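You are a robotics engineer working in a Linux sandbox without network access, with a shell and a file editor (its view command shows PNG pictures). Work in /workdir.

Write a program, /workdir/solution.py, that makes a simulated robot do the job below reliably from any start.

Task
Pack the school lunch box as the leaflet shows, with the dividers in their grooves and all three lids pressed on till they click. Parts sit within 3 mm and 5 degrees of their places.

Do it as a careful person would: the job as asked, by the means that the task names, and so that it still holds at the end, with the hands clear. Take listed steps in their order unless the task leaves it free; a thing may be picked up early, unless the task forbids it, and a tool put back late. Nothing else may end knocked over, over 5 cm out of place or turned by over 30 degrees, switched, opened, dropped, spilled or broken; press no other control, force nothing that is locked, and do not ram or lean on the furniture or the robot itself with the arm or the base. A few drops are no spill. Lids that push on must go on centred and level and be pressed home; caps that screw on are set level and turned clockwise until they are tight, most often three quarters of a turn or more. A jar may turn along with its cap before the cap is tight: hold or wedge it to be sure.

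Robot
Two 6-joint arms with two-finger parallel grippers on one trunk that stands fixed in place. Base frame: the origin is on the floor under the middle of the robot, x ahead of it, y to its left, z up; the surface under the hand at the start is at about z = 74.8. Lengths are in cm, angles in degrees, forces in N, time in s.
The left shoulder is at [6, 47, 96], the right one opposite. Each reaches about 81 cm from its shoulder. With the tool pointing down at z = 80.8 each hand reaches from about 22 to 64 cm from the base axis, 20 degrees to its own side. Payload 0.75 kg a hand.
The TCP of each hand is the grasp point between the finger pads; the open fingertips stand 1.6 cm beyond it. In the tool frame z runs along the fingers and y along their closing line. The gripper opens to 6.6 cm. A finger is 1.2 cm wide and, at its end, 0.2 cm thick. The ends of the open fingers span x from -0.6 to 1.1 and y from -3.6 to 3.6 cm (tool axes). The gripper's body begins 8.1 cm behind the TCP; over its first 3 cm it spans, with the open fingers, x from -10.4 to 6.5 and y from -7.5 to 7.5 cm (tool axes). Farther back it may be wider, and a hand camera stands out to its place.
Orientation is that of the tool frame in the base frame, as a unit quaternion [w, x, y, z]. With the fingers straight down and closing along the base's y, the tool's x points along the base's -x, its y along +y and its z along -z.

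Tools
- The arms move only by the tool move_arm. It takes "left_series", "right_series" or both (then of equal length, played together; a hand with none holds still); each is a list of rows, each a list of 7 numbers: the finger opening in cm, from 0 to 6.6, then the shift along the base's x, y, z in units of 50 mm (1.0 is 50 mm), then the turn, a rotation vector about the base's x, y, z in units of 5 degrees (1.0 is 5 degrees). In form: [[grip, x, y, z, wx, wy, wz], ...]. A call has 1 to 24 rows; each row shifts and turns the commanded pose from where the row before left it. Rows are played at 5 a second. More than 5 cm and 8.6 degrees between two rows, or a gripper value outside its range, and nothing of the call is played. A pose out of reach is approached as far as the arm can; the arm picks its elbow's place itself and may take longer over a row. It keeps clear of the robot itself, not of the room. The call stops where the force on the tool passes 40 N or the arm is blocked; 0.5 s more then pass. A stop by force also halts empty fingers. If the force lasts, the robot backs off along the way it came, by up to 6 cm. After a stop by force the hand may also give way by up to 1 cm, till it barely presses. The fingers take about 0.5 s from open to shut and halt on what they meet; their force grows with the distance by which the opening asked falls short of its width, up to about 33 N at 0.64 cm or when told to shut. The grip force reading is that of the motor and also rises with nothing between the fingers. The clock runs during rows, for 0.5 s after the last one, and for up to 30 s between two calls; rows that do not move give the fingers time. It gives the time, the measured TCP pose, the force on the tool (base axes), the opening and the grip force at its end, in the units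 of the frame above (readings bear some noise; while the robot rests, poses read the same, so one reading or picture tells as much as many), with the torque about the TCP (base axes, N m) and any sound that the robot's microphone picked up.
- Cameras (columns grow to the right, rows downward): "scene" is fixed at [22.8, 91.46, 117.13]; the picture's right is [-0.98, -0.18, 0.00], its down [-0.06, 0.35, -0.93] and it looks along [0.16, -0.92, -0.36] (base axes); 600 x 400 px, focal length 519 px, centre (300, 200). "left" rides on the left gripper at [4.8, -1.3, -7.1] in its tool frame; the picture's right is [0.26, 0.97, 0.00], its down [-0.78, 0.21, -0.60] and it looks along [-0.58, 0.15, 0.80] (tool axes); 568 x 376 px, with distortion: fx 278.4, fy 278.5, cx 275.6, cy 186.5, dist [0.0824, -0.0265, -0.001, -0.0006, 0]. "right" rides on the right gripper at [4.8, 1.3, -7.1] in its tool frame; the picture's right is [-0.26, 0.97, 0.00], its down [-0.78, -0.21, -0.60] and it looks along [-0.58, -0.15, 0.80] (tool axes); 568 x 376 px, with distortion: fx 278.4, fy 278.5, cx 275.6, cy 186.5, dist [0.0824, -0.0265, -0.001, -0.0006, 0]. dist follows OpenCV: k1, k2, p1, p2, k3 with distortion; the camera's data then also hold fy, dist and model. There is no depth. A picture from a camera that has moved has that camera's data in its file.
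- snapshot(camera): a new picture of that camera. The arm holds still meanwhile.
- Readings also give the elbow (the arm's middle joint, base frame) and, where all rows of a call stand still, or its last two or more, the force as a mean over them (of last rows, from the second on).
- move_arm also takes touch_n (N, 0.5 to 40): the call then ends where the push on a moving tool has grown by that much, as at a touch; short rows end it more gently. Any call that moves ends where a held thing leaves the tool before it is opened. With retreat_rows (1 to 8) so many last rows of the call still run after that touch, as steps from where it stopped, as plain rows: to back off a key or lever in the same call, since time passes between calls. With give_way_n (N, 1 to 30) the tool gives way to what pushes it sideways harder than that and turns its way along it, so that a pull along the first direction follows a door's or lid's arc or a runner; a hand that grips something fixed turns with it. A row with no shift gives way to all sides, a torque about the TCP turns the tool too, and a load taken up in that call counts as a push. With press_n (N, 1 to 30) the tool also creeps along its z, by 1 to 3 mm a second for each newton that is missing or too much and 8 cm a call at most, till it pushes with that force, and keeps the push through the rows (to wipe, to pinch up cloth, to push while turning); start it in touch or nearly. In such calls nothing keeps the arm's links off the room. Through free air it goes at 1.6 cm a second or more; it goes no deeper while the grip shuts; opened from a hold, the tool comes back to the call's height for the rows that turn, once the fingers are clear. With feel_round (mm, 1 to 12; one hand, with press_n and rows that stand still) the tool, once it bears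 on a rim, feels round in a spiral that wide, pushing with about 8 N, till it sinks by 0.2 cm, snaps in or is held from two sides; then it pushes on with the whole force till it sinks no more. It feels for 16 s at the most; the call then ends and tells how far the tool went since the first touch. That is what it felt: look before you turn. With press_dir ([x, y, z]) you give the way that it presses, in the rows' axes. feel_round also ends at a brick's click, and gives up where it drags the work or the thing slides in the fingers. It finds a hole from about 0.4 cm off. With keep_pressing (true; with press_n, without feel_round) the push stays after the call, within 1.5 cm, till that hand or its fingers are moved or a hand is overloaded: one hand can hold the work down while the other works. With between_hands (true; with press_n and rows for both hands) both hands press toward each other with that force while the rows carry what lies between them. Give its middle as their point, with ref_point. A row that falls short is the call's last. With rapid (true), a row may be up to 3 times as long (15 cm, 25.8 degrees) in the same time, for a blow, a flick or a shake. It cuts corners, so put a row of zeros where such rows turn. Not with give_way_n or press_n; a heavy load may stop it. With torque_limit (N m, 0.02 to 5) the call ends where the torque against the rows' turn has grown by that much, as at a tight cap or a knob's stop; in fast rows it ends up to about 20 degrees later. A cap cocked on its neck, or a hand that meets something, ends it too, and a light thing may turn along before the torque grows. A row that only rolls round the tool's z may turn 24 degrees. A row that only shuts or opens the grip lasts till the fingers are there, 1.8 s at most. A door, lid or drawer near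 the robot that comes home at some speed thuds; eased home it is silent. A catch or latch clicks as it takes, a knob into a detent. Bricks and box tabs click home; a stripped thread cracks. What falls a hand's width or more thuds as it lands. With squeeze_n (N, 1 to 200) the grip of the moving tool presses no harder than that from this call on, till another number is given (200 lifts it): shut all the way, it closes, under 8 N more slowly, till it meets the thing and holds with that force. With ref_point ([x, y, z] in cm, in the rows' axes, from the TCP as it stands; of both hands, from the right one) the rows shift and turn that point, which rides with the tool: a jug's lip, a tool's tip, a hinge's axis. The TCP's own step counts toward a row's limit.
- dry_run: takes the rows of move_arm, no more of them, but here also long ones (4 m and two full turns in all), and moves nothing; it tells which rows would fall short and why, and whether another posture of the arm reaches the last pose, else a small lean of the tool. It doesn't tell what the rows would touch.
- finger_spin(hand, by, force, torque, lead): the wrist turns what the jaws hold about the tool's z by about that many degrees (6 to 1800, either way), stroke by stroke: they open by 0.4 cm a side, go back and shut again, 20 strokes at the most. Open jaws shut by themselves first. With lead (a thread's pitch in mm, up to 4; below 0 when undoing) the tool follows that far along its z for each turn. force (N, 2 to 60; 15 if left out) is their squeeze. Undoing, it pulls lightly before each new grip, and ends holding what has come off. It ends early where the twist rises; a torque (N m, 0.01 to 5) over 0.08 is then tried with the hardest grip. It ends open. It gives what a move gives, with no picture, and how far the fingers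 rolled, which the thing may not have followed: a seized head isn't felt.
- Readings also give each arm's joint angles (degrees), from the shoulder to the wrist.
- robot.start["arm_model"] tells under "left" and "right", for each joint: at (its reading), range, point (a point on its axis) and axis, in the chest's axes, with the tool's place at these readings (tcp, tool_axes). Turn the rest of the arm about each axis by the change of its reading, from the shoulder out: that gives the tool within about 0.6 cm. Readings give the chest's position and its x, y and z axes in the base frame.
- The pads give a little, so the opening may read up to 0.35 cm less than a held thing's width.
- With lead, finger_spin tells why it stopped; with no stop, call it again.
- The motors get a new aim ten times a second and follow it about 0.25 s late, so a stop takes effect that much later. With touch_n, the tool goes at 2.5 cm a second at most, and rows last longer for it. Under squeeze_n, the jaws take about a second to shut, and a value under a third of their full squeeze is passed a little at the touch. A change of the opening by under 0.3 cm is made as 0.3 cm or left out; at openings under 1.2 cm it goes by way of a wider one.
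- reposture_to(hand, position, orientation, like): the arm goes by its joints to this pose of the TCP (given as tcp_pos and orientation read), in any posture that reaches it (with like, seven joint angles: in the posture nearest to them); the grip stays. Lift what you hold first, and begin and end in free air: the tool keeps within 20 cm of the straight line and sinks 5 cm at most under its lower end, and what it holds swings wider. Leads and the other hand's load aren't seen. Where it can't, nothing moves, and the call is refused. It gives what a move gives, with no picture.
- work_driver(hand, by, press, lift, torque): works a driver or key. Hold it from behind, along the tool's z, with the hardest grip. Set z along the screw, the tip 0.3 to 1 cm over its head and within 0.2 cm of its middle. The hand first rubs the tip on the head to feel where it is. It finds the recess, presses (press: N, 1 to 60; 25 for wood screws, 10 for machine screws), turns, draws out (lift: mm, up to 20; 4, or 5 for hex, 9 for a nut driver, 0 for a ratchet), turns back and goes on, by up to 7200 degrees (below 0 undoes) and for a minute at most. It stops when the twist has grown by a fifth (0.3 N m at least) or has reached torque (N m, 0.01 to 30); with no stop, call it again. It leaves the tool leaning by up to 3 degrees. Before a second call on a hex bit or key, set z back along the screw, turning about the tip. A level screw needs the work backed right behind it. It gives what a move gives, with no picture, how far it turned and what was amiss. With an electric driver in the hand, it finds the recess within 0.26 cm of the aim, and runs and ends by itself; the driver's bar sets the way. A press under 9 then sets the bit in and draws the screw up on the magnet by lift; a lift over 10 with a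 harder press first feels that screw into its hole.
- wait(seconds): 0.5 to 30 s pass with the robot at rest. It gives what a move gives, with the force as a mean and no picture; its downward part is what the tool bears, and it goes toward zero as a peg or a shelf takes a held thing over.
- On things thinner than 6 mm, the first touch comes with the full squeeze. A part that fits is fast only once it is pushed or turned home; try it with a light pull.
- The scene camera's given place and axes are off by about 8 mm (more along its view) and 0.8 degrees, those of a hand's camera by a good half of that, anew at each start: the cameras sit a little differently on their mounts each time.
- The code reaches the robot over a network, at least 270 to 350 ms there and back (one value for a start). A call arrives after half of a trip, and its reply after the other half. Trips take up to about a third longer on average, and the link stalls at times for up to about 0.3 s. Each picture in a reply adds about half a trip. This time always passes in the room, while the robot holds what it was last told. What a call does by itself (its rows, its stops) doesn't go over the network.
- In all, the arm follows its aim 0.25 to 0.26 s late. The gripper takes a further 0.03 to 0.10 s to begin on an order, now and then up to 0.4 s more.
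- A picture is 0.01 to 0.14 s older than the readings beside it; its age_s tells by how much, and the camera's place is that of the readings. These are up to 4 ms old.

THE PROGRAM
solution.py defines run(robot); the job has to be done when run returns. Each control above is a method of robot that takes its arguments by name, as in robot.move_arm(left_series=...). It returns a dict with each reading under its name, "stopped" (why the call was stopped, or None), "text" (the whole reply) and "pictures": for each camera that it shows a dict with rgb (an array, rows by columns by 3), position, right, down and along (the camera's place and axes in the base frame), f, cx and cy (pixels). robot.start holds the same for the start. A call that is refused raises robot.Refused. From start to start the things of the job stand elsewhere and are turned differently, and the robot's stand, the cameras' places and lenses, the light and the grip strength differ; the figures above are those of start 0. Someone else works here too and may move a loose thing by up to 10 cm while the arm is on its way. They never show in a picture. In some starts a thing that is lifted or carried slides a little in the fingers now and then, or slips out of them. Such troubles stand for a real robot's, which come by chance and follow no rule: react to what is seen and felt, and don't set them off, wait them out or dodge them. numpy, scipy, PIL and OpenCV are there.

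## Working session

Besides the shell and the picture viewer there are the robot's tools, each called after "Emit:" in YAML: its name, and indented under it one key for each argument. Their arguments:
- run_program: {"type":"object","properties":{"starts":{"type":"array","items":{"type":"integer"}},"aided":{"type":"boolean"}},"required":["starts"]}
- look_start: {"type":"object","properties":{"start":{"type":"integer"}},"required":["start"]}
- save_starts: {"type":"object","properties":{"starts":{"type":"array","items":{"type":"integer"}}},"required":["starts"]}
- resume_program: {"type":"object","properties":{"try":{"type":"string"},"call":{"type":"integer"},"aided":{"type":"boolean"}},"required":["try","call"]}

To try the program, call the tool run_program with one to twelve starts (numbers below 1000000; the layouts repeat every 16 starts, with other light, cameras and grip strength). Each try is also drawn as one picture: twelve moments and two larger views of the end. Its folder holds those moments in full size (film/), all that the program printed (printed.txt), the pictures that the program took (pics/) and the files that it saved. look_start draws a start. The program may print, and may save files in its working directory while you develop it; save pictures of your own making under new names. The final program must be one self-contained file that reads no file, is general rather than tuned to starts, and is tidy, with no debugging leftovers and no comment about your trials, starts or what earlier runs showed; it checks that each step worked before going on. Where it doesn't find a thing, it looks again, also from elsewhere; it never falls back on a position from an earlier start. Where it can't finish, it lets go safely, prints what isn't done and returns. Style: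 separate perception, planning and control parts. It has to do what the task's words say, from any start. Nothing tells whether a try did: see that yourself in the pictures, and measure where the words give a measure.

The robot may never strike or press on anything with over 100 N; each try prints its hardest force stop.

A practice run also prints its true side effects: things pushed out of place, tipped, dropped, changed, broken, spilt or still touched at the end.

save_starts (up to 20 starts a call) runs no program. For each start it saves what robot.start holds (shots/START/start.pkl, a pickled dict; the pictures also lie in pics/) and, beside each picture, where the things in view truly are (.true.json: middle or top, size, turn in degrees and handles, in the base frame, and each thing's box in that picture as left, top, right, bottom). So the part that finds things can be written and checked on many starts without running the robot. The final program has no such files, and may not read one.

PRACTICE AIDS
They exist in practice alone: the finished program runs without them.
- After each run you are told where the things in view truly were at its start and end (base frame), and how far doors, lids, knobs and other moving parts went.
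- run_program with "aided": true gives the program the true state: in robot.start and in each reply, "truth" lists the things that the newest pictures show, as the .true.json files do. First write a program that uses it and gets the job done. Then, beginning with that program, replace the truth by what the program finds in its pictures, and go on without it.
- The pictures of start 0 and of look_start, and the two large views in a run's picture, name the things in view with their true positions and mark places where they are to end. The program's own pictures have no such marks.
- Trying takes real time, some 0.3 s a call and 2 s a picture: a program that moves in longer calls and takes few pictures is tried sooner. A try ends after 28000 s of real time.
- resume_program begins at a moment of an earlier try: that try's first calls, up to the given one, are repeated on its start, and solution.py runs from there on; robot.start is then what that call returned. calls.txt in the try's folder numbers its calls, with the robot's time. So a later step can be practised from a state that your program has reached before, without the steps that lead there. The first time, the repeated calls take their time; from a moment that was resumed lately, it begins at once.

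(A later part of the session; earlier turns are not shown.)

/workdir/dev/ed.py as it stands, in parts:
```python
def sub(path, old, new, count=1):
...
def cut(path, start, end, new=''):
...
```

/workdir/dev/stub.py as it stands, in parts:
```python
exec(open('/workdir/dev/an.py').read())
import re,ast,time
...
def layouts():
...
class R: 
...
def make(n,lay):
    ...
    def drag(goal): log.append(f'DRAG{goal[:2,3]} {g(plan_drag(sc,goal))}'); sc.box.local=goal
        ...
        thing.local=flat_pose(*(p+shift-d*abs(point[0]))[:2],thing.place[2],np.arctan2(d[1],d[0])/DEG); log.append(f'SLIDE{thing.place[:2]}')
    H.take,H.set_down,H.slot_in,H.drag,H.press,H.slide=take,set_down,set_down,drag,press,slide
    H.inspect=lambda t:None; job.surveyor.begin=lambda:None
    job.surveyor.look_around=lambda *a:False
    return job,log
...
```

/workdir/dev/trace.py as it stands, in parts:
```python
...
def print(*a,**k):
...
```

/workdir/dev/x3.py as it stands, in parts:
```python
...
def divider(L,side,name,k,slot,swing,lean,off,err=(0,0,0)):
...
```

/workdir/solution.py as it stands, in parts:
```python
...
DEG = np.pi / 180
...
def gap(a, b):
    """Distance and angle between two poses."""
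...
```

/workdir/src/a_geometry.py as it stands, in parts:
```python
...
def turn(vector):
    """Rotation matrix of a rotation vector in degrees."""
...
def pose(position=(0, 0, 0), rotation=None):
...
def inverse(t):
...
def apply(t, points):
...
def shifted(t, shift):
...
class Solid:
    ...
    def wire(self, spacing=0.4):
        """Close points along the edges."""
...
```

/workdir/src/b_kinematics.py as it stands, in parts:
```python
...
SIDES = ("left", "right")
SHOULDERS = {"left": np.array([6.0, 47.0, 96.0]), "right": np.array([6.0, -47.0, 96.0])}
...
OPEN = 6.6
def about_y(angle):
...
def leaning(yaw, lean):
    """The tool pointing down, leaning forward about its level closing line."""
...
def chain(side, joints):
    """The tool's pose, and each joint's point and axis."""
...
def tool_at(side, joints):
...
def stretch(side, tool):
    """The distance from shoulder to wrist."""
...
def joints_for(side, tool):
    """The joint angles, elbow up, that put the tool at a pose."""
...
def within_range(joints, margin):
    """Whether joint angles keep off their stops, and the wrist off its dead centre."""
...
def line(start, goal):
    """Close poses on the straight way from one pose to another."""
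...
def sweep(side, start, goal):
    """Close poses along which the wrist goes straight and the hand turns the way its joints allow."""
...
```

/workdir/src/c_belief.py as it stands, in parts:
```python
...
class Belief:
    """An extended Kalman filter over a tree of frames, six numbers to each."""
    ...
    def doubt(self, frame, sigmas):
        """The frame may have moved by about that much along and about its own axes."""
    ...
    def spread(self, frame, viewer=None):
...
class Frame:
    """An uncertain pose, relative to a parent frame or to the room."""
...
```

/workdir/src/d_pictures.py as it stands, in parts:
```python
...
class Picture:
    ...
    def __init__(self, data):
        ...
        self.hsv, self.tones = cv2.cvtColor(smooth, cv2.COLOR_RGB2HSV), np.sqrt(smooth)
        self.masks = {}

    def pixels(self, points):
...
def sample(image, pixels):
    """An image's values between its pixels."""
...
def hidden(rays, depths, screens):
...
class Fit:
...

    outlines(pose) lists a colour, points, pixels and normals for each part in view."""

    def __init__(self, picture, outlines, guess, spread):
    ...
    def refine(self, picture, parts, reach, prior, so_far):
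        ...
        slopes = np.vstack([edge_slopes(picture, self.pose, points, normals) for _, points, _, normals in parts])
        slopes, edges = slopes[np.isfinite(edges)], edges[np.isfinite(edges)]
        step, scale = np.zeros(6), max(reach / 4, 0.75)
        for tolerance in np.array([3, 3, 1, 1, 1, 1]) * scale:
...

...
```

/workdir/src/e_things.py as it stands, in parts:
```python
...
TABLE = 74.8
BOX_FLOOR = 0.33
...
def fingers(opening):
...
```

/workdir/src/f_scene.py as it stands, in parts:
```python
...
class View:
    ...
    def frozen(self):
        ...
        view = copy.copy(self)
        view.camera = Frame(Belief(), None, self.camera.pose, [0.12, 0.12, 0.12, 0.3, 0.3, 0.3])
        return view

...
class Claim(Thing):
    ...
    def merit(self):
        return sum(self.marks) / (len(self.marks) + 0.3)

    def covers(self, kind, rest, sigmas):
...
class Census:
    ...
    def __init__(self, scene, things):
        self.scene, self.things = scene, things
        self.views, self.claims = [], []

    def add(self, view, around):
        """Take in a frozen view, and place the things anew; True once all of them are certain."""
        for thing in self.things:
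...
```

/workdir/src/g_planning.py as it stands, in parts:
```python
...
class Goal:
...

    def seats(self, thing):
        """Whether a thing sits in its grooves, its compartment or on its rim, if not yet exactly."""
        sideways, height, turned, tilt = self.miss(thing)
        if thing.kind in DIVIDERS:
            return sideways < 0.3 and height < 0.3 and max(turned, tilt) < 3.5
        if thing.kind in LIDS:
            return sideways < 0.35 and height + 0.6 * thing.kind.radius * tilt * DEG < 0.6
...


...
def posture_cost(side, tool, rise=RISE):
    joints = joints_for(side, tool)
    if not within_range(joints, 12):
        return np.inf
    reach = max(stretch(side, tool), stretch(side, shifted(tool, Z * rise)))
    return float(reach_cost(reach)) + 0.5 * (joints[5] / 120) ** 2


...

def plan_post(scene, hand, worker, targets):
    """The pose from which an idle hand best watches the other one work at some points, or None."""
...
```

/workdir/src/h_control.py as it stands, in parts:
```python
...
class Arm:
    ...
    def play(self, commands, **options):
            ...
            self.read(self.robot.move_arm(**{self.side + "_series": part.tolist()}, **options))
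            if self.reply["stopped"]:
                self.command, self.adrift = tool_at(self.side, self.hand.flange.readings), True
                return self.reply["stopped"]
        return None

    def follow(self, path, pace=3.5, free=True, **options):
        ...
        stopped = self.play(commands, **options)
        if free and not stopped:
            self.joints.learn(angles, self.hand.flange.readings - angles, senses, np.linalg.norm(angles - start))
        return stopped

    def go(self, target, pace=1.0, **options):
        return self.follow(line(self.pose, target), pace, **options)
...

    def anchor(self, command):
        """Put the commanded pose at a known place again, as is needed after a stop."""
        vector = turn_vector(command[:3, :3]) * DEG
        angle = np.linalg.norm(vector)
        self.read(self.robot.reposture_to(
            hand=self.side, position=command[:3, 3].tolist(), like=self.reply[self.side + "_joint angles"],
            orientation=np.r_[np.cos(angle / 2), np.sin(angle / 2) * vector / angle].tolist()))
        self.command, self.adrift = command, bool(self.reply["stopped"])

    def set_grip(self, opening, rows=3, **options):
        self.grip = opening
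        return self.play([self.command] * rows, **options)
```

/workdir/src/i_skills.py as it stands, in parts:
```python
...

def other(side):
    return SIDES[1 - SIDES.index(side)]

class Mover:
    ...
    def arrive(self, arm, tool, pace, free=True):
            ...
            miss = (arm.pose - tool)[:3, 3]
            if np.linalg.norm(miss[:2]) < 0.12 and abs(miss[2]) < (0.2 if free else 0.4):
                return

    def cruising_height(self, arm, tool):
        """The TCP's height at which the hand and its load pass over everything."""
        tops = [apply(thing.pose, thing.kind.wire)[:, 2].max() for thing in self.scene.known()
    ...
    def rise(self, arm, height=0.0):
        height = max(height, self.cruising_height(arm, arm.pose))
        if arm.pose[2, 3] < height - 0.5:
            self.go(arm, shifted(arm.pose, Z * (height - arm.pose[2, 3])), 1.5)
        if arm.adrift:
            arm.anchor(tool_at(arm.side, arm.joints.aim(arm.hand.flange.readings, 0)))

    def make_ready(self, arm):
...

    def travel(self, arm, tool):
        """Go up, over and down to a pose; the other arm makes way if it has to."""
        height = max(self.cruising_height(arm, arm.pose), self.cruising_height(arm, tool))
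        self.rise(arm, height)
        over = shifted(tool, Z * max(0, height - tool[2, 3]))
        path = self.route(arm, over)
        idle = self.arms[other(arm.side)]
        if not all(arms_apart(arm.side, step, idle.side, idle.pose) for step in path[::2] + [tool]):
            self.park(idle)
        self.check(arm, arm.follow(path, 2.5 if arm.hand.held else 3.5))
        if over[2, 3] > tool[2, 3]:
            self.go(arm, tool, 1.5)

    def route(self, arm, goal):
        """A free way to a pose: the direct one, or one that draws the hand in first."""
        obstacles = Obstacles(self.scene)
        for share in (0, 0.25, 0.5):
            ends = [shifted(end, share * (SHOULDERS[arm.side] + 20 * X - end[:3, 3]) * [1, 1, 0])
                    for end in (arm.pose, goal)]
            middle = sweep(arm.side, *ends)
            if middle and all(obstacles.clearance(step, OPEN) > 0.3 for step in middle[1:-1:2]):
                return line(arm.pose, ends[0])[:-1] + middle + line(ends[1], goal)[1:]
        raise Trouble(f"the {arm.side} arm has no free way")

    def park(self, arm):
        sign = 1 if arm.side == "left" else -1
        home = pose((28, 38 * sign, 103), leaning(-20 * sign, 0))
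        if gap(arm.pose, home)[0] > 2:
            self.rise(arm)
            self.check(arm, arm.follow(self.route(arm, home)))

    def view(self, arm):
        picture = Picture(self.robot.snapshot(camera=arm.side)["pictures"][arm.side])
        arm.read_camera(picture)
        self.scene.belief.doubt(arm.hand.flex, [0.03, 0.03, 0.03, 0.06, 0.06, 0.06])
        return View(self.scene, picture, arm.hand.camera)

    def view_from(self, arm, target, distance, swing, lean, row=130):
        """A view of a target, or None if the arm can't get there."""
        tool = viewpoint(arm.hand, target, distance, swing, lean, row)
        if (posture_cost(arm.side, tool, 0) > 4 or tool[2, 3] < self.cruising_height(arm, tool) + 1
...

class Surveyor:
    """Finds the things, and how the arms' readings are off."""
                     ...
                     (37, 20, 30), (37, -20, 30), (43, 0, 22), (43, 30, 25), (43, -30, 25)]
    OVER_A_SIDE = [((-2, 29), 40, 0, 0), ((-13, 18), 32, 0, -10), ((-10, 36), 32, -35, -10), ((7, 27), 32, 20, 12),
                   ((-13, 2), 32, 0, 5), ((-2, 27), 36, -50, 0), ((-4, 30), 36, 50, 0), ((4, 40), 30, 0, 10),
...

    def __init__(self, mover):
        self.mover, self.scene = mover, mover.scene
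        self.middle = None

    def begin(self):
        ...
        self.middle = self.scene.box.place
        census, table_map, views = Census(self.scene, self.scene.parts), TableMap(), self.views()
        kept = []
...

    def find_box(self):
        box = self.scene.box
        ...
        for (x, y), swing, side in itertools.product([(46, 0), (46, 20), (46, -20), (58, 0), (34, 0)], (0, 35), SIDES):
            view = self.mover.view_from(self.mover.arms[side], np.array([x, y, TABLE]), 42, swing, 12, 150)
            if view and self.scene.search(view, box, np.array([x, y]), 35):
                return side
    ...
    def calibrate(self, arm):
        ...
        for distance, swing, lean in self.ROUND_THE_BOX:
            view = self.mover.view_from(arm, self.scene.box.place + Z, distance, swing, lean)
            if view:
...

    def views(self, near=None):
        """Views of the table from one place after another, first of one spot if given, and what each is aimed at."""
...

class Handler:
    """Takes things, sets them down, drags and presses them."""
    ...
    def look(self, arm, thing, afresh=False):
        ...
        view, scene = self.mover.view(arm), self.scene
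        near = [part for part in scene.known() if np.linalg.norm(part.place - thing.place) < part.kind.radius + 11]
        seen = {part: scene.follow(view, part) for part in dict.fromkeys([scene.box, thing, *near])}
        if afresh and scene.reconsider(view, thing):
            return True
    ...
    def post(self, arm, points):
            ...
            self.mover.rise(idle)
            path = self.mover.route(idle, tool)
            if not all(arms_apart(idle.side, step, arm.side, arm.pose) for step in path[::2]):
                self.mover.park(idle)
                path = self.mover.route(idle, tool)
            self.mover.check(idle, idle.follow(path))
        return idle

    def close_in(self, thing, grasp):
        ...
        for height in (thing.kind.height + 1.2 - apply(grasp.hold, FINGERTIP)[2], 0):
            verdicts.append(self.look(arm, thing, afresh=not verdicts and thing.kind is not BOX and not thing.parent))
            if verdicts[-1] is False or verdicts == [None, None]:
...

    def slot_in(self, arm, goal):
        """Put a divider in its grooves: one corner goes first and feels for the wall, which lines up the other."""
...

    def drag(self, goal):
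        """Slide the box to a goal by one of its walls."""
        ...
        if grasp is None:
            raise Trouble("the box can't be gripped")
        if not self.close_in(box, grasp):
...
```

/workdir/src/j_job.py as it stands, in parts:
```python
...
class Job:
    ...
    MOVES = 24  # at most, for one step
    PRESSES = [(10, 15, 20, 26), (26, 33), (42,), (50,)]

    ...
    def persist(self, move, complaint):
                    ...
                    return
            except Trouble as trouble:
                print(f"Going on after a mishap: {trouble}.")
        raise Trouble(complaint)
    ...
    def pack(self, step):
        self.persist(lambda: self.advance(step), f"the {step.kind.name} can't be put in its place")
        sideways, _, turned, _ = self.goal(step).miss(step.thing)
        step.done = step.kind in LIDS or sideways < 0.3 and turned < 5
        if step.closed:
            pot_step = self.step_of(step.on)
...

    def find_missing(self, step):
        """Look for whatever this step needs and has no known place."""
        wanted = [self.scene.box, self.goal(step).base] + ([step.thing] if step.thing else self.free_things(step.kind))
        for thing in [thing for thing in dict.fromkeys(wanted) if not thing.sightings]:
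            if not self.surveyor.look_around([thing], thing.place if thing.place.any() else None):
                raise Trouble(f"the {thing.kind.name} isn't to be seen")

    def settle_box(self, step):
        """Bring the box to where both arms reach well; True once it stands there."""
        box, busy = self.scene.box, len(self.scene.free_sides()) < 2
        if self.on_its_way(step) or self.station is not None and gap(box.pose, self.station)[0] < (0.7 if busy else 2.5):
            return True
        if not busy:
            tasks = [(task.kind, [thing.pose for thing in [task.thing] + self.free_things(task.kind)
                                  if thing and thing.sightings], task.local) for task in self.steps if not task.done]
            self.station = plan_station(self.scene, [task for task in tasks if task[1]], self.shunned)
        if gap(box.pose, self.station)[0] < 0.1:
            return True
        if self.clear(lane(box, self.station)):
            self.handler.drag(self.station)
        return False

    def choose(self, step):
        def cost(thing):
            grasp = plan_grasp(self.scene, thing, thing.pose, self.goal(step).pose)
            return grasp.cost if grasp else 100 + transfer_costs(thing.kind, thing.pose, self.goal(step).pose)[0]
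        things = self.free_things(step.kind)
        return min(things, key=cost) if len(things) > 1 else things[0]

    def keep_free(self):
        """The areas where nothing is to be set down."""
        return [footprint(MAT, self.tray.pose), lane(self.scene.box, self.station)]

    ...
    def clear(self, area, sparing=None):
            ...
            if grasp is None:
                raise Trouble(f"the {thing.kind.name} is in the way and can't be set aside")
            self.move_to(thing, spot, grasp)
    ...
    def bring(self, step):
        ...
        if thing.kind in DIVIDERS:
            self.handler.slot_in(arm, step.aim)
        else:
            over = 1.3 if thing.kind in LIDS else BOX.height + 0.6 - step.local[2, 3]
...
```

View /workdir/tmp/a.png

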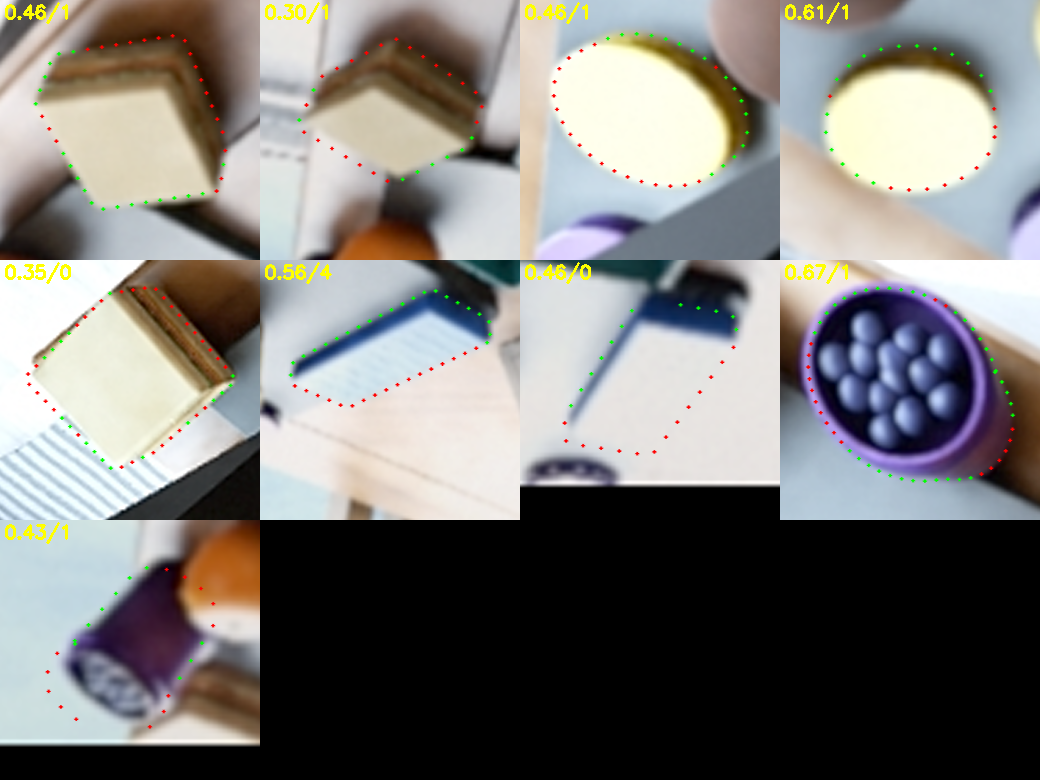

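```bash
cd /workdir && for s in 32 33 34 36 37 38 39 43; do echo "== $s: $(awk '/found/{f=1} f' runs/016_start$s/notes.txt | grep ' False ' | awk '{$1="";$2="";print}' | tr '\n' ';' | cut -c1-900)"; done; grep -h "PRINT" runs/016_start{32,33,34,36,37,38,39,43}/notes.txt | cut -c12-140 | sort | uniq -c
```

```text
== 32:   #24 r sandwich False 27/127 v0.79;  #97 l long divider False 14/32 v0.54;  #207 r purple pot lid False 29/65 v0.68;
== 33:   #100 l long divider False 44/56 v0.46;  #122 r purple pot False 12/73 v0.84;  #140 l sandwich False 36/102 v1.00;  #141 l freezer block False 56/211 v3.20;
== 34:   #37 l box lid False 63/151 v0.56;  #38 l box lid False 47/142 v0.47;  #91 l box lid False 25/61 v0.69;  #111 l freezer block False 15/53 v1.00;  #223 l closed purple pot False 13/36 v0.67;  #225 l closed purple pot False 13/37 v0.69;  #227 l closed purple pot False 16/37 v0.69;  #229 l closed purple pot False 16/37 v0.69;
== 36:   #72 l sandwich False 28/63 v0.51;  #119 l long divider False 8/30 v0.51;  #145 r muffin False 0/39 v0.56;  #146 r muffin False 0/39 v0.46;  #170 l purple pot False 14/26 v0.47;  #219 l closed purple pot False 18/37 v0.69;  #221 l closed purple pot False 16/38 v0.71;  #223 l closed purple pot False 16/36 v0.67;  #244 r muffin False 0/74 v0.77;
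== 37:   found False [('yellow pot lid', 1), ('satsuma', 0)];  #259 r yellow pot lid False 15/55 v0.53;  #260 r yellow pot lid False 26/82 v1.00;
== 38:   #93 l long divider False 38/55 v0.45;  #98 l long divider False 42/78 v0.83;  #100 l long divider False 14/72 v0.53;  #107 l long divider False 43/61 v0.49;  #115 l sandwich False 13/36 v0.49;  #134 l long divider False 0/30 v0.51;  #136 l long divider False 0/31 v0.53;  #139 r short divider False 29/66 v0.62;  #157 r sandwich False 6/106 v1.00;  #163 r short divider False 24/61 v0.60;  #183 l long divider False 29/67 v0.88;  #185 l long divider False 28/68 v0.90;  #240 l yellow pot lid False 13/32 v0.80;  #240 l closed purple pot False 16/37 v0.69;  #242 l closed purple pot False 16/37 v0.69;
== 39:   #193 l purple pot lid False 14/32 v0.80;
== 43:   #120 l sandwich False 18/37 v0.50;  #122 l sandwich False 18/41 v0.55;  #126 l sandwich False 18/36 v0.49;  #128 l sandwich False 18/41 v0.55;  #248 l closed purple pot False 16/37 v0.69;  #250 l closed purple pot False 17/37 v0.69;
      1 PRINT Giving up: the sandwich can't be put in its place.
      1 PRINT Going on after a mishap: the box lid rides on the rim.
      7 PRINT Going on after a mishap: the long divider missed its grooves.
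      1 PRINT Going on after a mishap: the muffin isn't where it should be.
      1 PRINT Going on after a mishap: the purple pot lid can't be lined up with its place.
     11 PRINT Going on after a mishap: the sandwich can't be reached.
      1 PRINT Going on after a mishap: the sandwich isn't where it should be.
      1 PRINT Going on after a mishap: the yellow pot lid isn't where it should be.
      1 PRINT Not done: sandwich, sandwich, purple pot, yellow pot, purple pot lid, yellow pot lid, muffin, satsuma, box lid.
      7 PRINT The lunch box is packed and closed.
```

```bash
cd /workdir && cat > tmp/e.py <<'E'
import sys; sys.path.insert(0,'/workdir/dev')
from ed import *
# glare
sub('d_','''        self.masks = {}
''','''        palest = smooth.min(-1)
        self.glare = (palest > max(0.93 * np.percentile(palest, 99.5), 200)).astype(np.float32)
        self.masks = {}
''')
sub('d_','''    outlines(pose) lists a colour, points, pixels and normals for each part in view."""''','''    outlines(pose) lists a colour, points, pixels and normals for each part in view.
    Where glare has washed the colour out, no edge is expected."""''')
sub('d_','''        slopes, edges = slopes[np.isfinite(edges)], edges[np.isfinite(edges)]
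''','''        washed = sample(picture.glare, np.vstack([pixels - 3 * normals for _, _, pixels, normals in parts])) > 0.5
        self.expected -= int((washed & np.isnan(edges)).sum())
        slopes, edges = slopes[np.isfinite(edges)], edges[np.isfinite(edges)]
''')
sub('f_','''        view.camera = Frame(Belief(), None, self.camera.pose, [0.12, 0.12, 0.12, 0.3, 0.3, 0.3])
''','''        view.camera = Frame(Belief(), None, self.camera.pose, np.zeros(6))
        view.camera.belief.covariance = self.scene.belief.spread(self.camera, self.scene.box)
''')
sub('f_','''        return sum(self.marks) / (len(self.marks) + 0.3)
''','''        """The mean mark without the worst fifth; few marks count for less."""
        marks = sorted(self.marks)[(len(self.marks) + 1) // 5:]
        return sum(marks) / (len(marks) + 0.3)
''')
sub('g_','''def plan_post(''','''def plan_views(scene, middle, near=None):
    """One side, tool pose and target after another, to see all the table round a middle from several places.

    What lies near a given place counts for more, and so do things that have seldom been seen."""
    cells = middle + np.array(list(itertools.product(range(-20, 14, 3), range(-48, 49, 3), [2])))
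    targets = middle + np.array(list(itertools.product(range(-18, 10, 9), range(-45, 46, 9), [2])))
    options, cameras, costs, sights = [], [], [], []
    for hand, target, swing, lean in itertools.product(scene.hands.values(), targets, range(-120, 121, 30), (-10, 5, 20)):
        tool = viewpoint(hand, target, 33, swing, lean, 160)
        if posture_cost(hand.side, tool, 0) < 4:
            camera = tool @ hand.camera.local
            ahead = apply(inverse(camera), cells)
            distances, rays = np.linalg.norm(ahead, axis=1), ahead / np.maximum(ahead[:, 2:], 1)
            shown = (np.abs(rays[:, :2]) < (0.85, 0.55)).all(1) & (ahead[:, 2] > 5)
            shown &= ~hidden(rays, np.inf, [(hand.camera.local, fingers(OPEN))])
            sights.append(shown * np.minimum((camera[2, 3] - TABLE) * 40 / distances ** 2, 1) ** 2)
            options.append((hand.side, tool, target))
            cameras.append(camera[:3, 3])
            costs.append(0.03 * posture_cost(hand.side, tool, 0) + (swing / 300) ** 2 + 0.5 * bool(hand.held))
    sights, worth, wants = np.array(sights), 1 - np.array(costs), np.ones(len(cells))

    def close_to(place, width):
        return np.exp(-((cells - place)[:, :2] ** 2).sum(1) / (2 * width ** 2))

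    if near is not None:
        wants += 40 * close_to(near, 8)
    for _ in range(28):
        doubts = sum(close_to(thing.place, 3) for thing in scene.known() if thing.sightings < 3)
        best = np.argmax(sights @ (wants + doubts) * worth)
        yield options[best]
        wants *= 1 - 0.65 * sights[best]
        worth = worth * np.interp(np.linalg.norm(cameras - cameras[best], axis=1), [3, 12], [0, 1])


def plan_post(''')
sub('g_','''    joints = joints_for(side, tool)
    if not within_range(joints, 12):
        return np.inf
    reach = max(stretch(side, tool), stretch(side, shifted(tool, Z * rise)))
    return float(reach_cost(reach)) + 0.5 * (joints[5] / 120) ** 2
''','''    """What it costs an arm to be at a pose and to rise from there: its reach, and how near its joints are to their stops."""
    joints, risen = joints_for(side, tool), shifted(tool, Z * rise)
    if not within_range(joints, 12):
        return np.inf
    above = joints_for(side, risen) if rise else joints
    if not within_range(above, 8) or np.abs(above - joints).max() > 50:
        return np.inf
    cramped = (max(joints[2] - 136, 0) / 6) ** 2 + (max(24 - joints[4], 0) / 6) ** 2
    return float(reach_cost(max(stretch(side, tool), stretch(side, risen)))) + 0.5 * (joints[5] / 120) ** 2 + cramped
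''')
cut('i_','    def view_from(self','class Surveyor','''    def view_from(self, arm, tool):
        """The view from a pose, or None if the arm can't get there."""
        if (posture_cost(arm.side, tool, 0) > 4 or tool[2, 3] < self.cruising_height(arm, tool) + 1
                or Obstacles(self.scene).clearance(tool, OPEN) < 1):
            return None
        self.make_ready(arm)
        if self.route(arm, tool) is None:
            return None
        self.travel(arm, tool)
        return self.view(arm)


''')
cut('i_','    OVER_A_SIDE = [','\n    def __init__(self, mover):\n        self.mover, self.scene = mover, mover.scene','')
sub('i_','''            view = self.mover.view_from(self.mover.arms[side], np.array([x, y, TABLE]), 42, swing, 12, 150)
''','''            arm = self.mover.arms[side]
            view = self.mover.view_from(arm, viewpoint(arm.hand, np.array([x, y, TABLE]), 42, swing, 12, 150))
''')
sub('i_','''self.mover.view_from(arm, self.scene.box.place + Z, distance, swing, lean)''','''self.mover.view_from(arm, viewpoint(arm.hand, self.scene.box.place + Z, distance, swing, lean))''')
cut('i_','    def views(self, near=None):','class Handler','''    def views(self, sought, near=None):
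        """Frozen views of the table from one place after another, and what each is aimed at."""
        for side, tool, target in plan_views(self.scene, self.middle, near):
            view = self.mover.view_from(self.mover.arms[side], tool)
            if view:
                for thing in [thing for thing in self.scene.tracked() if thing not in sought]:
                    self.scene.track(view, thing)
                yield view.frozen(), target

    def look_for(self, things, near=None):
        """Look till the places of some things are certain, or there is nowhere else to look from."""
        census = Census(self.scene, things)
        any(census.add(*entry) for entry in self.views(things, near))


''')
cut('i_','        census, table_map, views = Census','    def find_box','''        table_map, views, kept = TableMap(), self.views(self.scene.parts), []
        for view, target in views:
            table_map.add(view)
            kept.append((view, target))
            if len(kept) > 5 and self.scene.settle_mats(table_map):
                census = Census(self.scene, self.scene.parts)
                return any(census.add(*entry) for entry in itertools.chain(kept, views))
        raise Trouble("the board and the tray aren't to be seen")

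''')
sub('f_','''        self.views, self.claims = [], []
''','''        self.views, self.claims = [], []
        for thing in things:
            thing.sightings = 0
''')
# routes
cut('i_','    def travel(self, arm, tool):','    def view(self, arm):','''    def travel(self, arm, tool):
        """Go up, over and down to a pose; the other arm makes way if it has to."""
        height = max(self.cruising_height(arm, arm.pose), self.cruising_height(arm, tool))
        self.rise(arm, height)
        over = shifted(tool, Z * max(0, height - tool[2, 3]))
        idle = self.arms[other(arm.side)]
        if not self.keeps_off(arm, (self.route(arm, over) or []) + [tool]):
            self.park(idle)
        self.fly(arm, over)
        if over[2, 3] > tool[2, 3]:
            self.go(arm, tool, 1.5)

    def keeps_off(self, arm, path):
        idle = self.arms[other(arm.side)]
        return all(arms_apart(arm.side, step, idle.side, idle.pose) for step in path[::-2])

    def route(self, arm, goal):
        """A free way to a pose: the direct one, one that draws the hand in first, or a higher one; or None."""
        obstacles, home = Obstacles(self.scene), SHOULDERS[arm.side] + (32, -8 * np.sign(SHOULDERS[arm.side][1]), 0)
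        for share, lift in [(0, 0), (0.25, 0), (0.5, 0), (0.25, 6), (0.6, 8), (1, 10)]:
            ends = [shifted(end, share * (home - end[:3, 3]) * [1, 1, 0] + Z * lift) for end in (arm.pose, goal)]
            middle = sweep(arm.side, *ends)
            if middle and all(obstacles.clearance(step, OPEN) > 0.3 for step in middle[1:-1:2]):
                path = line(arm.pose, ends[0])[:-1] + middle + line(ends[1], goal)[1:]
                if np.abs(np.diff([joints_for(arm.side, step) for step in path], axis=0)).max() < 60:
                    return path
        return None

    def fly(self, arm, goal):
        path = self.route(arm, goal)
        if path is None:
            raise Trouble(f"the {arm.side} arm has no free way")
        self.check(arm, arm.follow(path, 2.5 if arm.hand.held else 3.5))

    def park(self, arm):
        sign = 1 if arm.side == "left" else -1
        home = pose((30, 38 * sign, 103), leaning(-20 * sign, 0))
        if gap(arm.pose, home)[0] > 2:
            self.rise(arm)
            self.fly(arm, home)

''')
sub('i_','''            path = self.mover.route(idle, tool)
            if not all(arms_apart(idle.side, step, arm.side, arm.pose) for step in path[::2]):
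                self.mover.park(idle)
                path = self.mover.route(idle, tool)
            self.mover.check(idle, idle.follow(path))
''','''            if not self.mover.keeps_off(idle, self.mover.route(idle, tool) or []):
                self.mover.park(idle)
            self.mover.fly(idle, tool)
''')
E
python3 tmp/e.py; cat > tmp/q.py <<'E'
exec(open('/workdir/dev/stub.py').read().split("if __name__")[0])
job,log=make(10,layouts()[10]); sc=job.scene
for s in SIDES:
    for x in (28,30,32): print(s,x,joints_for(s,pose((x,38*(1 if s=='left' else -1),103),leaning(-20*(1 if s=='left' else -1),0))))
t=time.time(); mid=sc.box.place; print(mid)
cells = mid + np.array(list(itertools.product(range(-20, 14, 3), range(-48, 49, 3), [2]))); count=np.zeros(len(cells))
for k,(side,tool,target) in enumerate(plan_views(sc,mid)):
    hand=sc.hands[side]; camera=tool@hand.camera.local
    ahead = apply(inverse(camera), cells); rays=ahead/np.maximum(ahead[:,2:],1); d=np.linalg.norm(ahead,axis=1)
    count+=(np.abs(rays[:, :2]) < (0.85, 0.55)).all(1)&(ahead[:,2]>5)&~hidden(rays, np.inf, [(hand.camera.local, fingers(OPEN))])&(d<48)
    print(k,'%.1f'%(time.time()-t),side,target[:2],camera[:3,3],np.round(joints_for(side,tool)),Obstacles(sc).clearance(tool,OPEN),'cover1 %.2f cover3 %.2f'%((count>0).mean(),(count>2).mean()))
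    if k==11: print('\n'.join(''.join('%x'%c for c in r[::-1]) for r in count.reshape(12,-1).astype(int)[::-1]))
    if k>14: break
E
python3 tmp/q.py
```

```text
left 28 [-22.25 -22.77 118.5    0.    84.27  -2.25]
left 30 [-20.56 -19.17 115.52   0.    83.65  -0.56]
left 32 [-19.09 -15.58 112.32   0.    83.26   0.91]
right 28 [ 22.25 -22.77 118.5    0.    84.27   2.25]
right 30 [ 20.56 -19.17 115.52   0.    83.65   0.56]
right 32 [ 19.09 -15.58 112.32   0.    83.26  -0.91]
[51.2 -6.2 74.8]
0 0.4 right [42.2 -6.2] [ 35.61 -16.48 107.46] [ 49.  27.  63.  -5.  98. -30.] 1.0 cover1 0.37 cover3 0.00
1 0.4 right [ 42.2 -33.2] [ 29.98 -33.15 107.46] [ 26.  -1. 105.   1.  87.   5.] 1.0 cover1 0.64 cover3 0.00
2 0.4 left [42.2 20.8] [ 30.41  17.6  107.46] [-42.  14.  84.  -6.  90. -36.] 1.0 cover1 0.86 cover3 0.00
3 0.4 left [51.2 29.8] [ 45.05  40.35 107.46] [-18.  15.  82.   9.  87.  62.] 1.0 cover1 0.91 cover3 0.07
4 0.4 right [ 51.2 -42.2] [ 48.03 -54.   107.46] [  0.  14.  85. -10.  81. -94.] 1.0 cover1 0.97 cover3 0.12
5 0.4 right [42.2 -6.2] [ 30.    -5.63 107.46] [ 54.  36.  48.   6. 103.  36.] 1.0 cover1 0.99 cover3 0.29
6 0.4 left [42.2 29.8] [ 30.02  30.72 107.46] [-30.   1. 102.  -1.  87.  -5.] 1.0 cover1 1.00 cover3 0.44
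7 0.4 right [ 51.2 -33.2] [ 40.21 -38.53 107.46] [ 18.  12.  87.  -5.  90. -29.] 1.0 cover1 1.00 cover3 0.57
8 0.4 left [51.2 20.8] [ 41.71  28.49 107.46] [-31.  22.  72.   5.  95.  29.] 1.0 cover1 1.00 cover3 0.64
9 0.4 right [ 42.2 -42.2] [ 30.49 -45.66 107.46] [  8.  -8. 111.  -5.  85. -28.] 1.0 cover1 1.00 cover3 0.72
10 0.5 right [ 51.2 -15.2] [ 47.84 -26.95 107.46] [ 33.  31.  58.  -9.  96. -63.] 1.0 cover1 1.00 cover3 0.79
11 0.5 left [51.2 29.8] [ 53.83  49.07 103.46] [ -2.  25.  73.  -5.  84. 109.] -0.7842309860897458 cover1 1.00 cover3 0.85
444333444443553222334544444323322
345544555565554223455555544433322
355555556676554423555566444434322
345555555777744444556666444444322
245555555677744454557665444443322
234555556677544443466665555443322
233555556666544443335656554443333
233355556655433333333555554442333
343345555443333433333444554432332
333323444323444433222354443222332
333332335533444322333554412222332
332332235554322222334552222223320
12 0.5 right [ 42.2 -42.2] [ 40.33 -61.56 103.46] [ -17.    4.  103.    5.   75. -116.] -0.43736168591955504 cover1 1.00 cover3 0.93
13 0.5 left [42.2  2.8] [ 22.92   5.38 103.46] [-63.  22.  77.   3.  77. -43.] 1.0 cover1 1.00 cover3 0.95
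14 0.5 right [ 60.2 -33.2] [ 52.88 -42.98 107.46] [ 12.  32.  55.  -9.  97. -63.] 1.0 cover1 1.00 cover3 0.96
15 0.5 left [42.2 29.8] [ 36.3   48.33 103.46] [ -4.  -5. 113.  -5.  71.  83.] 0.9439117850737091 cover1 1.00 cover3 0.98
```

```bash
cd /workdir && cat > tmp/e.py <<'E'
import sys; sys.path.insert(0,'/workdir/dev')
from ed import *
sub('g_','''        if posture_cost(hand.side, tool, 0) < 4:
            camera = tool @ hand.camera.local
''','''        camera = tool @ hand.camera.local
        if abs(camera[1, 3] - middle[1]) < 50 and posture_cost(hand.side, tool, 0) < 4:
''')
# control
sub('h_','''            if self.reply["stopped"]:
                self.command, self.adrift = tool_at(self.side, self.hand.flange.readings), True
                return self.reply["stopped"]
        return None
''','''            stopped = self.reply["stopped"] or ("out of reach" if "hand out of reach" in self.reply["text"] else None)
            if stopped:
                return self.lose_command(stopped)
        return None

    def lose_command(self, reason):
        """The arm isn't where it was sent, so its commanded pose is only roughly known."""
        self.command, self.adrift = tool_at(self.side, self.hand.flange.readings), True
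        return reason
''')
sub('h_','''        if free and not stopped:
            self.joints.learn(''','''        if free and not stopped:
            if not self.adrift and gap(self.pose, path[-1])[0] > 1.7:
                self.adrift = True
                return "it fell short"
            self.joints.learn(''')
sub('h_','''        self.read(self.robot.reposture_to(
            hand=self.side, position=command[:3, 3].tolist(), like=self.reply[self.side + "_joint angles"],
            orientation=np.r_[np.cos(angle / 2), np.sin(angle / 2) * vector / angle].tolist()))
        self.command, self.adrift = command, bool(self.reply["stopped"])
''','''        try:
            self.read(self.robot.reposture_to(
                hand=self.side, position=command[:3, 3].tolist(), like=self.reply[self.side + "_joint angles"],
                orientation=np.r_[np.cos(angle / 2), np.sin(angle / 2) * vector / angle].tolist()))
        except self.robot.Refused:
            return
        self.command, self.adrift = command, bool(self.reply["stopped"])
''')
sub('h_','''            self.joints.learn(angles, self.hand.flange.readings - angles, senses, np.linalg.norm(angles - start))
''','''            misses = self.hand.flange.readings - angles
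            self.joints.learn(angles, misses, senses * (not self.adrift), np.linalg.norm(angles - start))
''')
sub('i_','''            if np.linalg.norm(miss[:2]) < 0.12 and abs(miss[2]) < (0.2 if free else 0.4):
                return
''','''            if np.linalg.norm(miss[:2]) < 0.12 and abs(miss[2]) < (0.2 if free else 0.4):
                return
        if free and np.linalg.norm(miss) > 0.6:
            raise Trouble(f"the {arm.side} hand doesn't get to its aim")
''')
sub('i_','''        if arm.pose[2, 3] < height - 0.5:
            self.go(arm, shifted(arm.pose, Z * (height - arm.pose[2, 3])), 1.5)
        if arm.adrift:
            arm.anchor(tool_at(arm.side, arm.joints.aim(arm.hand.flange.readings, 0)))
''','''        stopped = arm.pose[2, 3] < height - 0.5 and arm.go(shifted(arm.pose, Z * (height - arm.pose[2, 3])), 1.5)
        if arm.adrift and arm.pose[2, 3] > height - 3:
            arm.anchor()
        self.check(arm, stopped)
''')
sub('h_','''    def anchor(self, command):
        """Put the commanded pose at a known place again, as is needed after a stop."""
''','''    def anchor(self):
        """Put the commanded pose at a known place again, as is needed after a stop."""
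        command = tool_at(self.side, self.joints.aim(self.hand.flange.readings, 0))
''')
# looking
sub('i_','''        near = [part for part in scene.known() if''','''        near = [part for part in scene.tracked() if''')
sub('i_','''        seen = {part: scene.follow(view, part) for part in dict.fromkeys([scene.box, thing, *near])}
''','''        seen = {part: scene.follow(view, part) for part in dict.fromkeys([scene.box, thing, *near])}
''')
sub('i_','afresh=not verdicts and thing.kind is not BOX and not thing.parent','afresh=not verdicts and thing.kind is LONG_DIVIDER and not thing.parent')
# dividers
cut('i_','    def slot_in(self, arm, goal):','    def drag(self, goal):','''    def slot_in(self, arm, goal, aside):
        """Put a divider in its grooves: one corner goes first and feels for the wall, which lines up the other.

        The corner pushes straight away from the box's middle, so that the box slides along and doesn't turn."""
        thing, box = arm.hand.held, self.scene.box
        half, rim = thing.kind.wire[:, 0].max(), BOX.height - BOX_FLOOR
        middle = inverse(goal.local)[:2, 3]
        lead = np.sign(goal.pose[0, 0]) if thing.kind is LONG_DIVIDER else -np.sign(middle[0])
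        outward = np.array([lead, -middle[1] / half, 0])

        def tipped(angle, past, depth):
            """The leading edge is that far past its place where it crosses the rim, and that deep under it."""
            corner = np.array([lead * (half + min(past, 0)), aside, rim]) + max(past, 0) * outward
            return pose(corner, about_y(lead * angle)) @ pose((-lead * half, 0, -depth))

        angle = 0.65 / half / DEG
        watcher = self.carry(arm, goal, tipped(angle, -0.2, -0.6))
        self.servo(arm, goal, tipped(angle, -0.2, -0.6), 0.1, watcher)
        to_tool = inverse(thing.local)
        self.mover.go(arm, goal.pose @ tipped(angle, -0.15, 0.7) @ to_tool, 0.4)
        steps = [tipped(angle, 0.25, 0.7), tipped(angle / 2, 0.33, 0.75), tipped(0, 0.38, 0.9), tipped(0, 0.33, 1.6)]
        self.mover.check(arm, arm.follow([arm.pose] + [goal.pose @ step @ to_tool for step in steps], 0.15, False))
        box.local = shifted(box.local, goal.pose[:3, :3] @ outward * 0.3)
        self.scene.belief.doubt(box, [0.2, 0.2, 0, 0, 0, 0.7])
        self.scene.belief.doubt(thing, [0.05, 0, 0.05, 0, 1.0, 0])
        self.watch(arm, watcher)
        ends = goal.ends(thing)
        if abs(ends[0, 2] - ends[1, 2]) > 0.6 or ends[:, 2].mean() > rim - 1.0 or np.abs(ends[:, 1]).max() > 0.42:
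            raise Trouble(f"the {thing.kind.name} missed its grooves")
        self.mover.check(arm, arm.go(shifted(arm.pose, Z * (0.1 - ends[:, 2].mean())), 0.5, free=False))
        self.let_go(arm, goal, 0)

''')
sub('g_','''    def seats(self, thing):''','''    def ends(self, divider):
        """Where the top corners of a divider are, measured from their places."""
        corners = np.outer([1, -1], X) * divider.kind.wire[:, 0].max() + Z * divider.kind.height
        return apply(inverse(self.nearest(divider).pose) @ divider.pose, corners) - corners

    def seats(self, thing):''')
sub('g_','''            return sideways < 0.3 and height < 0.3 and max(turned, tilt) < 3.5
''','''            return (np.abs(self.ends(thing)) < (0.6, 0.35, 0.35)).all()
''')
sub('g_','''        sideways, height, turned, tilt = self.miss(thing)
        if thing.kind in DIVIDERS:''','''        sideways, height, _, tilt = self.miss(thing)
        if thing.kind in DIVIDERS:''')
# job
sub('j_','''            self.handler.slot_in(arm, step.aim)
''','''            self.handler.slot_in(arm, step.aim, self.ASIDE[(self.MOVES - 1 - step.tries) % len(self.ASIDE)])
''')
sub('j_','''    PRESSES = [''','''    ASIDE = [0, 0.15, -0.15, 0, 0.3, -0.3]  # where the grooves are tried, one time after another
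    PRESSES = [''')
sub('j_','''        sideways, _, turned, _ = self.goal(step).miss(step.thing)
        step.done = step.kind in LIDS or sideways < 0.3 and turned < 5
''','''        if step.kind in DIVIDERS:
            self.scene.fix(step.thing, step.local)
        sideways, _, turned, _ = self.goal(step).miss(step.thing)
        step.done = step.kind in LIDS or sideways < 0.3 and turned < 5
''')
cut('j_','    def find_missing(self, step):','    def choose(','''    def find_missing(self, step):
        """Look for whatever this step needs and has no sure place; failing that, doubt all that lies outside the box."""
        scene = self.scene
        wanted = [scene.box, self.goal(step).base] + ([step.thing] if step.thing else self.free_things(step.kind))
        for thing in [thing for thing in dict.fromkeys(wanted) if thing.glimpsed or not thing.sightings]:
            self.surveyor.look_for([thing], thing.place if thing.place.any() else None)
            if not thing.sightings:
                loose = [part for part in scene.parts if not part.parent and part.kind not in DIVIDERS]
                self.surveyor.look_for(list(dict.fromkeys([thing] + loose)))
            if not thing.sightings:
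                raise Trouble(f"the {thing.kind.name} isn't to be seen")

    def settle_box(self, step):
        """Bring the box to where both arms reach well; True once it stands there."""
        box, busy = self.scene.box, len(self.scene.free_sides()) < 2
        if self.on_its_way(step) or self.station is not None and gap(box.pose, self.station)[0] < (0.7 if busy else 2.5):
            return True
        if not busy:
            tasks = [(task.kind, [thing.pose for thing in [task.thing] + self.free_things(task.kind)
                                  if thing and thing.sightings], task.local) for task in self.steps if not task.done]
            self.station = plan_station(self.scene, [task for task in tasks if task[1]], self.shunned)
        if gap(box.pose, self.station)[0] < 0.1:
            return True
        try:
            if self.clear(lane(box, self.station)):
                self.handler.drag(self.station)
        except Stuck:
            self.shunned.append(self.station)
            raise
        return False

''')
sub('j_','raise Trouble(f"the {thing.kind.name} is in the way','raise Stuck(f"the {thing.kind.name} is in the way')
sub('i_','raise Trouble("the box can\'t be gripped")','raise Stuck("the box can\'t be gripped")')
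sub('i_','''def other(side):''','''class Stuck(Trouble):
    """There is no plan for a move."""


def other(side):''')
sub('j_','''                except Trouble as trouble:
                    print(f"While''','''                except (Trouble, self.mover.robot.Refused) as trouble:
                    print(f"While''')
E
python3 tmp/e.py; sed -i 's/job.surveyor.look_around=lambda \*a:False/job.surveyor.look_for=lambda *a:False/; s/H.take,H.set_down,H.slot_in,H.drag,H.press,H.slide=take,set_down,set_down,drag,press,slide/H.take,H.set_down,H.slot_in,H.drag,H.press,H.slide=take,set_down,set_down,drag,press,slide/' dev/stub.py
python3 dev/stub.py 0 1 2 3 4 5 6 7 > tmp/o1 2>&1 & python3 dev/stub.py 8 9 10 11 12 13 14 15 > tmp/o2 2>&1; wait; cat tmp/o1 tmp/o2 | cut -c1-700
```

```text
0 15s sw:r3/l15->ASIDE[ 56.5 -33. ] | DRAG[35.5 -0.2] l0/l5 | long d:l1/l5 | long d:l4/l25 | short d:l0/l5 | short d:l3/l30 | freezer block:r12/l25 | sw:r3/l20 | sw:r1/l10 | P pot:r3/l35 | Y pot:r1/l25 | P pot lid:r3/l35 | Y pot lid:r2/l25 | muffin:r0/l5 | satsuma:r2/l-0 | box lid:l1/l20
1 9s long d:l1/l-0 | long d:l1/l10 | short d:l0/l-0 | short d:l2/l20 | freezer block:r7/l30->ASIDE[30.5 11. ] | freezer block:l8/l5 | sw:l3/l20 | sw:r1/l15->ASIDE[30.5  1. ] | sw:l1/l10 | P pot:l5/l40 | Y pot:r0/l15->ASIDE[30.5  1. ] | Y pot:l0/l10 | P pot lid:r1/l15->ASIDE[30.5  1. ] | P pot lid:l0/l10 | Y pot lid:r0/l10->ASIDE[30.5  1. ] | Y pot lid:l0/l5 | muffin:l8/l35 | satsuma:r9/l30 | box lid:l1/l10
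2 8s satsuma:l0/l10->ASIDE[35.5 18. ] | DRAG[40.5  0.8] l1/l15 | long d:l1/l10 | long d:l4/l30 | short d:l0/l10 | short d:l4/l35 | freezer block:r19/l35 | sw:r6/l20 | sw:r3/l10 | P pot:r4/l40 | Y pot:r2/l30 | P pot lid:r5/l40 | Y pot lid:r3/l30 | muffin:r1/l15 | satsuma:l7/l20 | box lid:l2/l25
Going on after a mishap: the sandwich can't be reached.
Going on after a mishap: the sandwich can't be reached.
Going on after a mishap: the sandwich can't be reached.
Going on after a mishap: the sandwich can't be reached.
Going on after a mishap: the sandwich can't be reached.
3 15s P pot:r0/l15->ASIDE[ 48.5 -17. ] | DRAG[35.5 -0.2] l0/l5 | long d:l1/l5 | long d:l3/l25 | short d:l0/l5 | short d:l3/l30 | freezer block:r12/l25 | sw:r6/l10 | DRAG[38.5 -0.2] l0/l10 | DRAG[35.5  2.8] l0/l-0 | DRAG[41.5 -0.2] l0/l-0 | DRAG[38.5  2.8] l0/l-0 | DRAG[35.5  5.8] l0/l5 | FAIL the sw can't be put in its place
4 15s muffin:r0/l-0->ASIDE[ 40.5 -23. ] | DRAG[35.5 -0.2] l0/l5 | long d:l1/l5 | long d:l4/l-20 | short d:l0/l5 | short d:l3/l30 | freezer block:r12/l25 | sw:r3/l10 | sw:r4/l-0 | P pot:r3/l35 | Y pot:r1/l25 | P pot lid:r3/l30 | Y pot lid:r2/l25 | muffin:r0/l5 | satsuma:r2/l-0 | box lid:l1/l20
5 17s DRAG[35.5  1.8] l0/l5 | long d:l1/l-0 | long d:l3/l-15 | short d:l0/l-0 | short d:l2/l25 | freezer block:r12/l25 | sw:r4/l20 | sw:r2/l-10 | P pot:r3/l35 | Y pot:r2/l30 | P pot lid:r4/l35 | Y pot lid:r3/l30 | muffin:r1/l5 | satsuma:r4/l-10 | box lid:l1/l15
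6 16s sw:r0/l-0->ASIDE[ 40.5 -17. ] | DRAG[35.5 -0.2] l0/l5 | long d:l1/l5 | long d:l4/l-20 | short d:l0/l-0 | short d:l3/l30 | freezer block:r12/l25 | sw:r3/l20 | sw:r2/l5 | P pot:r3/l35 | Y pot:r1/l25 | P pot lid:r3/l30 | Y pot lid:r2/l25 | muffin:r1/l5 | satsuma:r2/l-0 | box lid:l1/l20
7 15s sw:r0/l-0->ASIDE[ 38.5 -17. ] | DRAG[35.5 -0.2] l0/l5 | long d:l1/l5 | long d:l4/l25 | short d:l0/l5 | short d:l3/l30 | freezer block:r11/l25 | sw:r3/l20 | sw:r4/l-25 | P pot:r3/l35 | Y pot:r1/l25 | P pot lid:r3/l30 | Y pot lid:r2/l25 | muffin:r0/l5 | satsuma:r2/l-0 | box lid:l1/l20
8 15s P pot:r0/l10->ASIDE[ 48.5 -17. ] | DRAG[35.5 -0.2] l0/l5 | long d:l1/l5 | long d:l4/l25 | short d:l0/l5 | short d:l3/l30 | freezer block:r12/l25 | sw:r6/l10 | sw:r5/l-25 | P pot:r3/l35 | Y pot:r1/l25 | P pot lid:r3/l30 | Y pot lid:r2/l25 | muffin:r0/l5 | satsuma:r2/l-0 | box lid:l1/l20
9 23s DRAG[36.5 -0.2] r1/l-5 | long d:l1/l10 | long d:l4/l-20 | short d:l0/l5 | short d:l3/l30 | freezer block:r11/l15 | sw:r3/l20 | sw:r2/l10 | P pot:r4/l30 | Y pot:r2/l25 | P pot lid:r3/l35 | Y pot lid:r2/l25 | muffin:r1/l5 | satsuma:r2/l-0 | box lid:l1/l20
10 16s sw:r1/l-10->ASIDE[ 54.5 -27. ] | DRAG[40.5 -2.2] r2/l-10 | long d:l2/l20 | long d:l6/l35 | short d:l1/l15 | short d:l5/l40 | freezer block:r14/l25 | sw:r4/l20 | sw:r4/l-20 | P pot:r3/l35 | Y pot:r1/l25 | P pot lid:r4/l35 | Y pot lid:r2/l25 | muffin:r1/l5 | satsuma:r2/l-0 | box lid:l3/l35
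11 14s satsuma:r0/l-0->ASIDE[ 45.5 -25. ] | DRAG[40.5 -2.2] l2/l20 | long d:l2/l20 | long d:l6/l35 | short d:l1/l15 | short d:l5/l40 | freezer block:r14/l25 | sw:r4/l15 | sw:r5/l-25 | P pot:r3/l35 | Y pot:r2/l25 | P pot lid:r4/l35 | Y pot lid:r2/l25 | muffin:r1/l5 | satsuma:r2/l-0 | box lid:l3/l30
12 7s sw:r1/l25->ASIDE[ 50.5 -26. ] | DRAG[45.5 12.8] l2/l20 | long d:l1/l-0 | long d:l1/l10 | short d:l0/l-0 | short d:l2/l20 | Y pot:r1/l25->ASIDE[40.5 -4. ] | P pot:r3/l35->ASIDE[48.5 -4. ] | SLIDE[ 62.87 -19.82] | Y pot:l2/l30->ASIDE[59.5 21. ] | P pot:l4/l40->ASIDE[59.5 12. ] | freezer block:r3/l35->ASIDE[44.5 -4. ] | freezer block:l16/l30 | sw:r3/l-15->ASIDE[40.5 -4. ] | sw:l4/l30 | sw:r1/l15->ASIDE[40.5 -4. ] | sw:l4/l25 | P pot:l3/l35 | Y pot:l1/l25 | P pot lid:r3/l30->ASIDE[40.5 -4. ] | P pot lid:l2/l25 | Y pot lid:r1/l15->ASIDE[40.5 -4. ] | Y pot lid:l2/l25 | muffin:r8/l40 | satsuma:r8/l25 | box lid:l4/l15
13 16s satsuma:r0/l10->ASIDE[ 37.5 -12. ] | DRAG[35.5  4.8] l0/l5 | long d:l1/l-0 | long d:l1/l-10 | short d:l0/l-0 | short d:l1/l20 | freezer block:r15/l25 | sw:r7/l30 | sw:r4/l10 | P pot:l2/l30 | Y pot:r3/l35 | P pot lid:r5/l40 | Y pot lid:r4/l35 | muffin:r1/l15 | satsuma:r3/l-0 | box lid:l1/l10
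14 6s long d:l1/l-0 | long d:l1/l10 | short d:l0/l-0 | short d:l2/l20 | freezer block:r9/l40->ASIDE[30.5 17. ] | freezer block:l8/l5 | sw:l2/l10 | sw:r1/l10->ASIDE[30.5  1. ] | sw:l1/l10 | P pot:l5/l40 | Y pot:r0/l15->ASIDE[30.5  1. ] | Y pot:l0/l10 | P pot lid:r1/l15->ASIDE[30.5  1. ] | P pot lid:l0/l10 | Y pot lid:l5/l35 | muffin:r9/l40 | satsuma:r9/l30 | box lid:l1/l10
15 29s satsuma:r0/l-0->ASIDE[ 44.5 -26. ] | P pot:r0/l5->ASIDE[ 47.5 -46. ] | DRAG[35.5 -2.2] r1/l-5 | long d:l1/l10 | long d:l5/l30 | short d:l0/l5 | short d:l3/l35 | freezer block:r10/l15 | sw:r2/l10 | sw:r10/l45 | P pot:r2/l30 | Y pot:r1/l20 | P pot lid:r2/l30 | Y pot lid:r2/l20 | muffin:r0/l5 | satsuma:r2/l-0 | box lid:l2/l25
```

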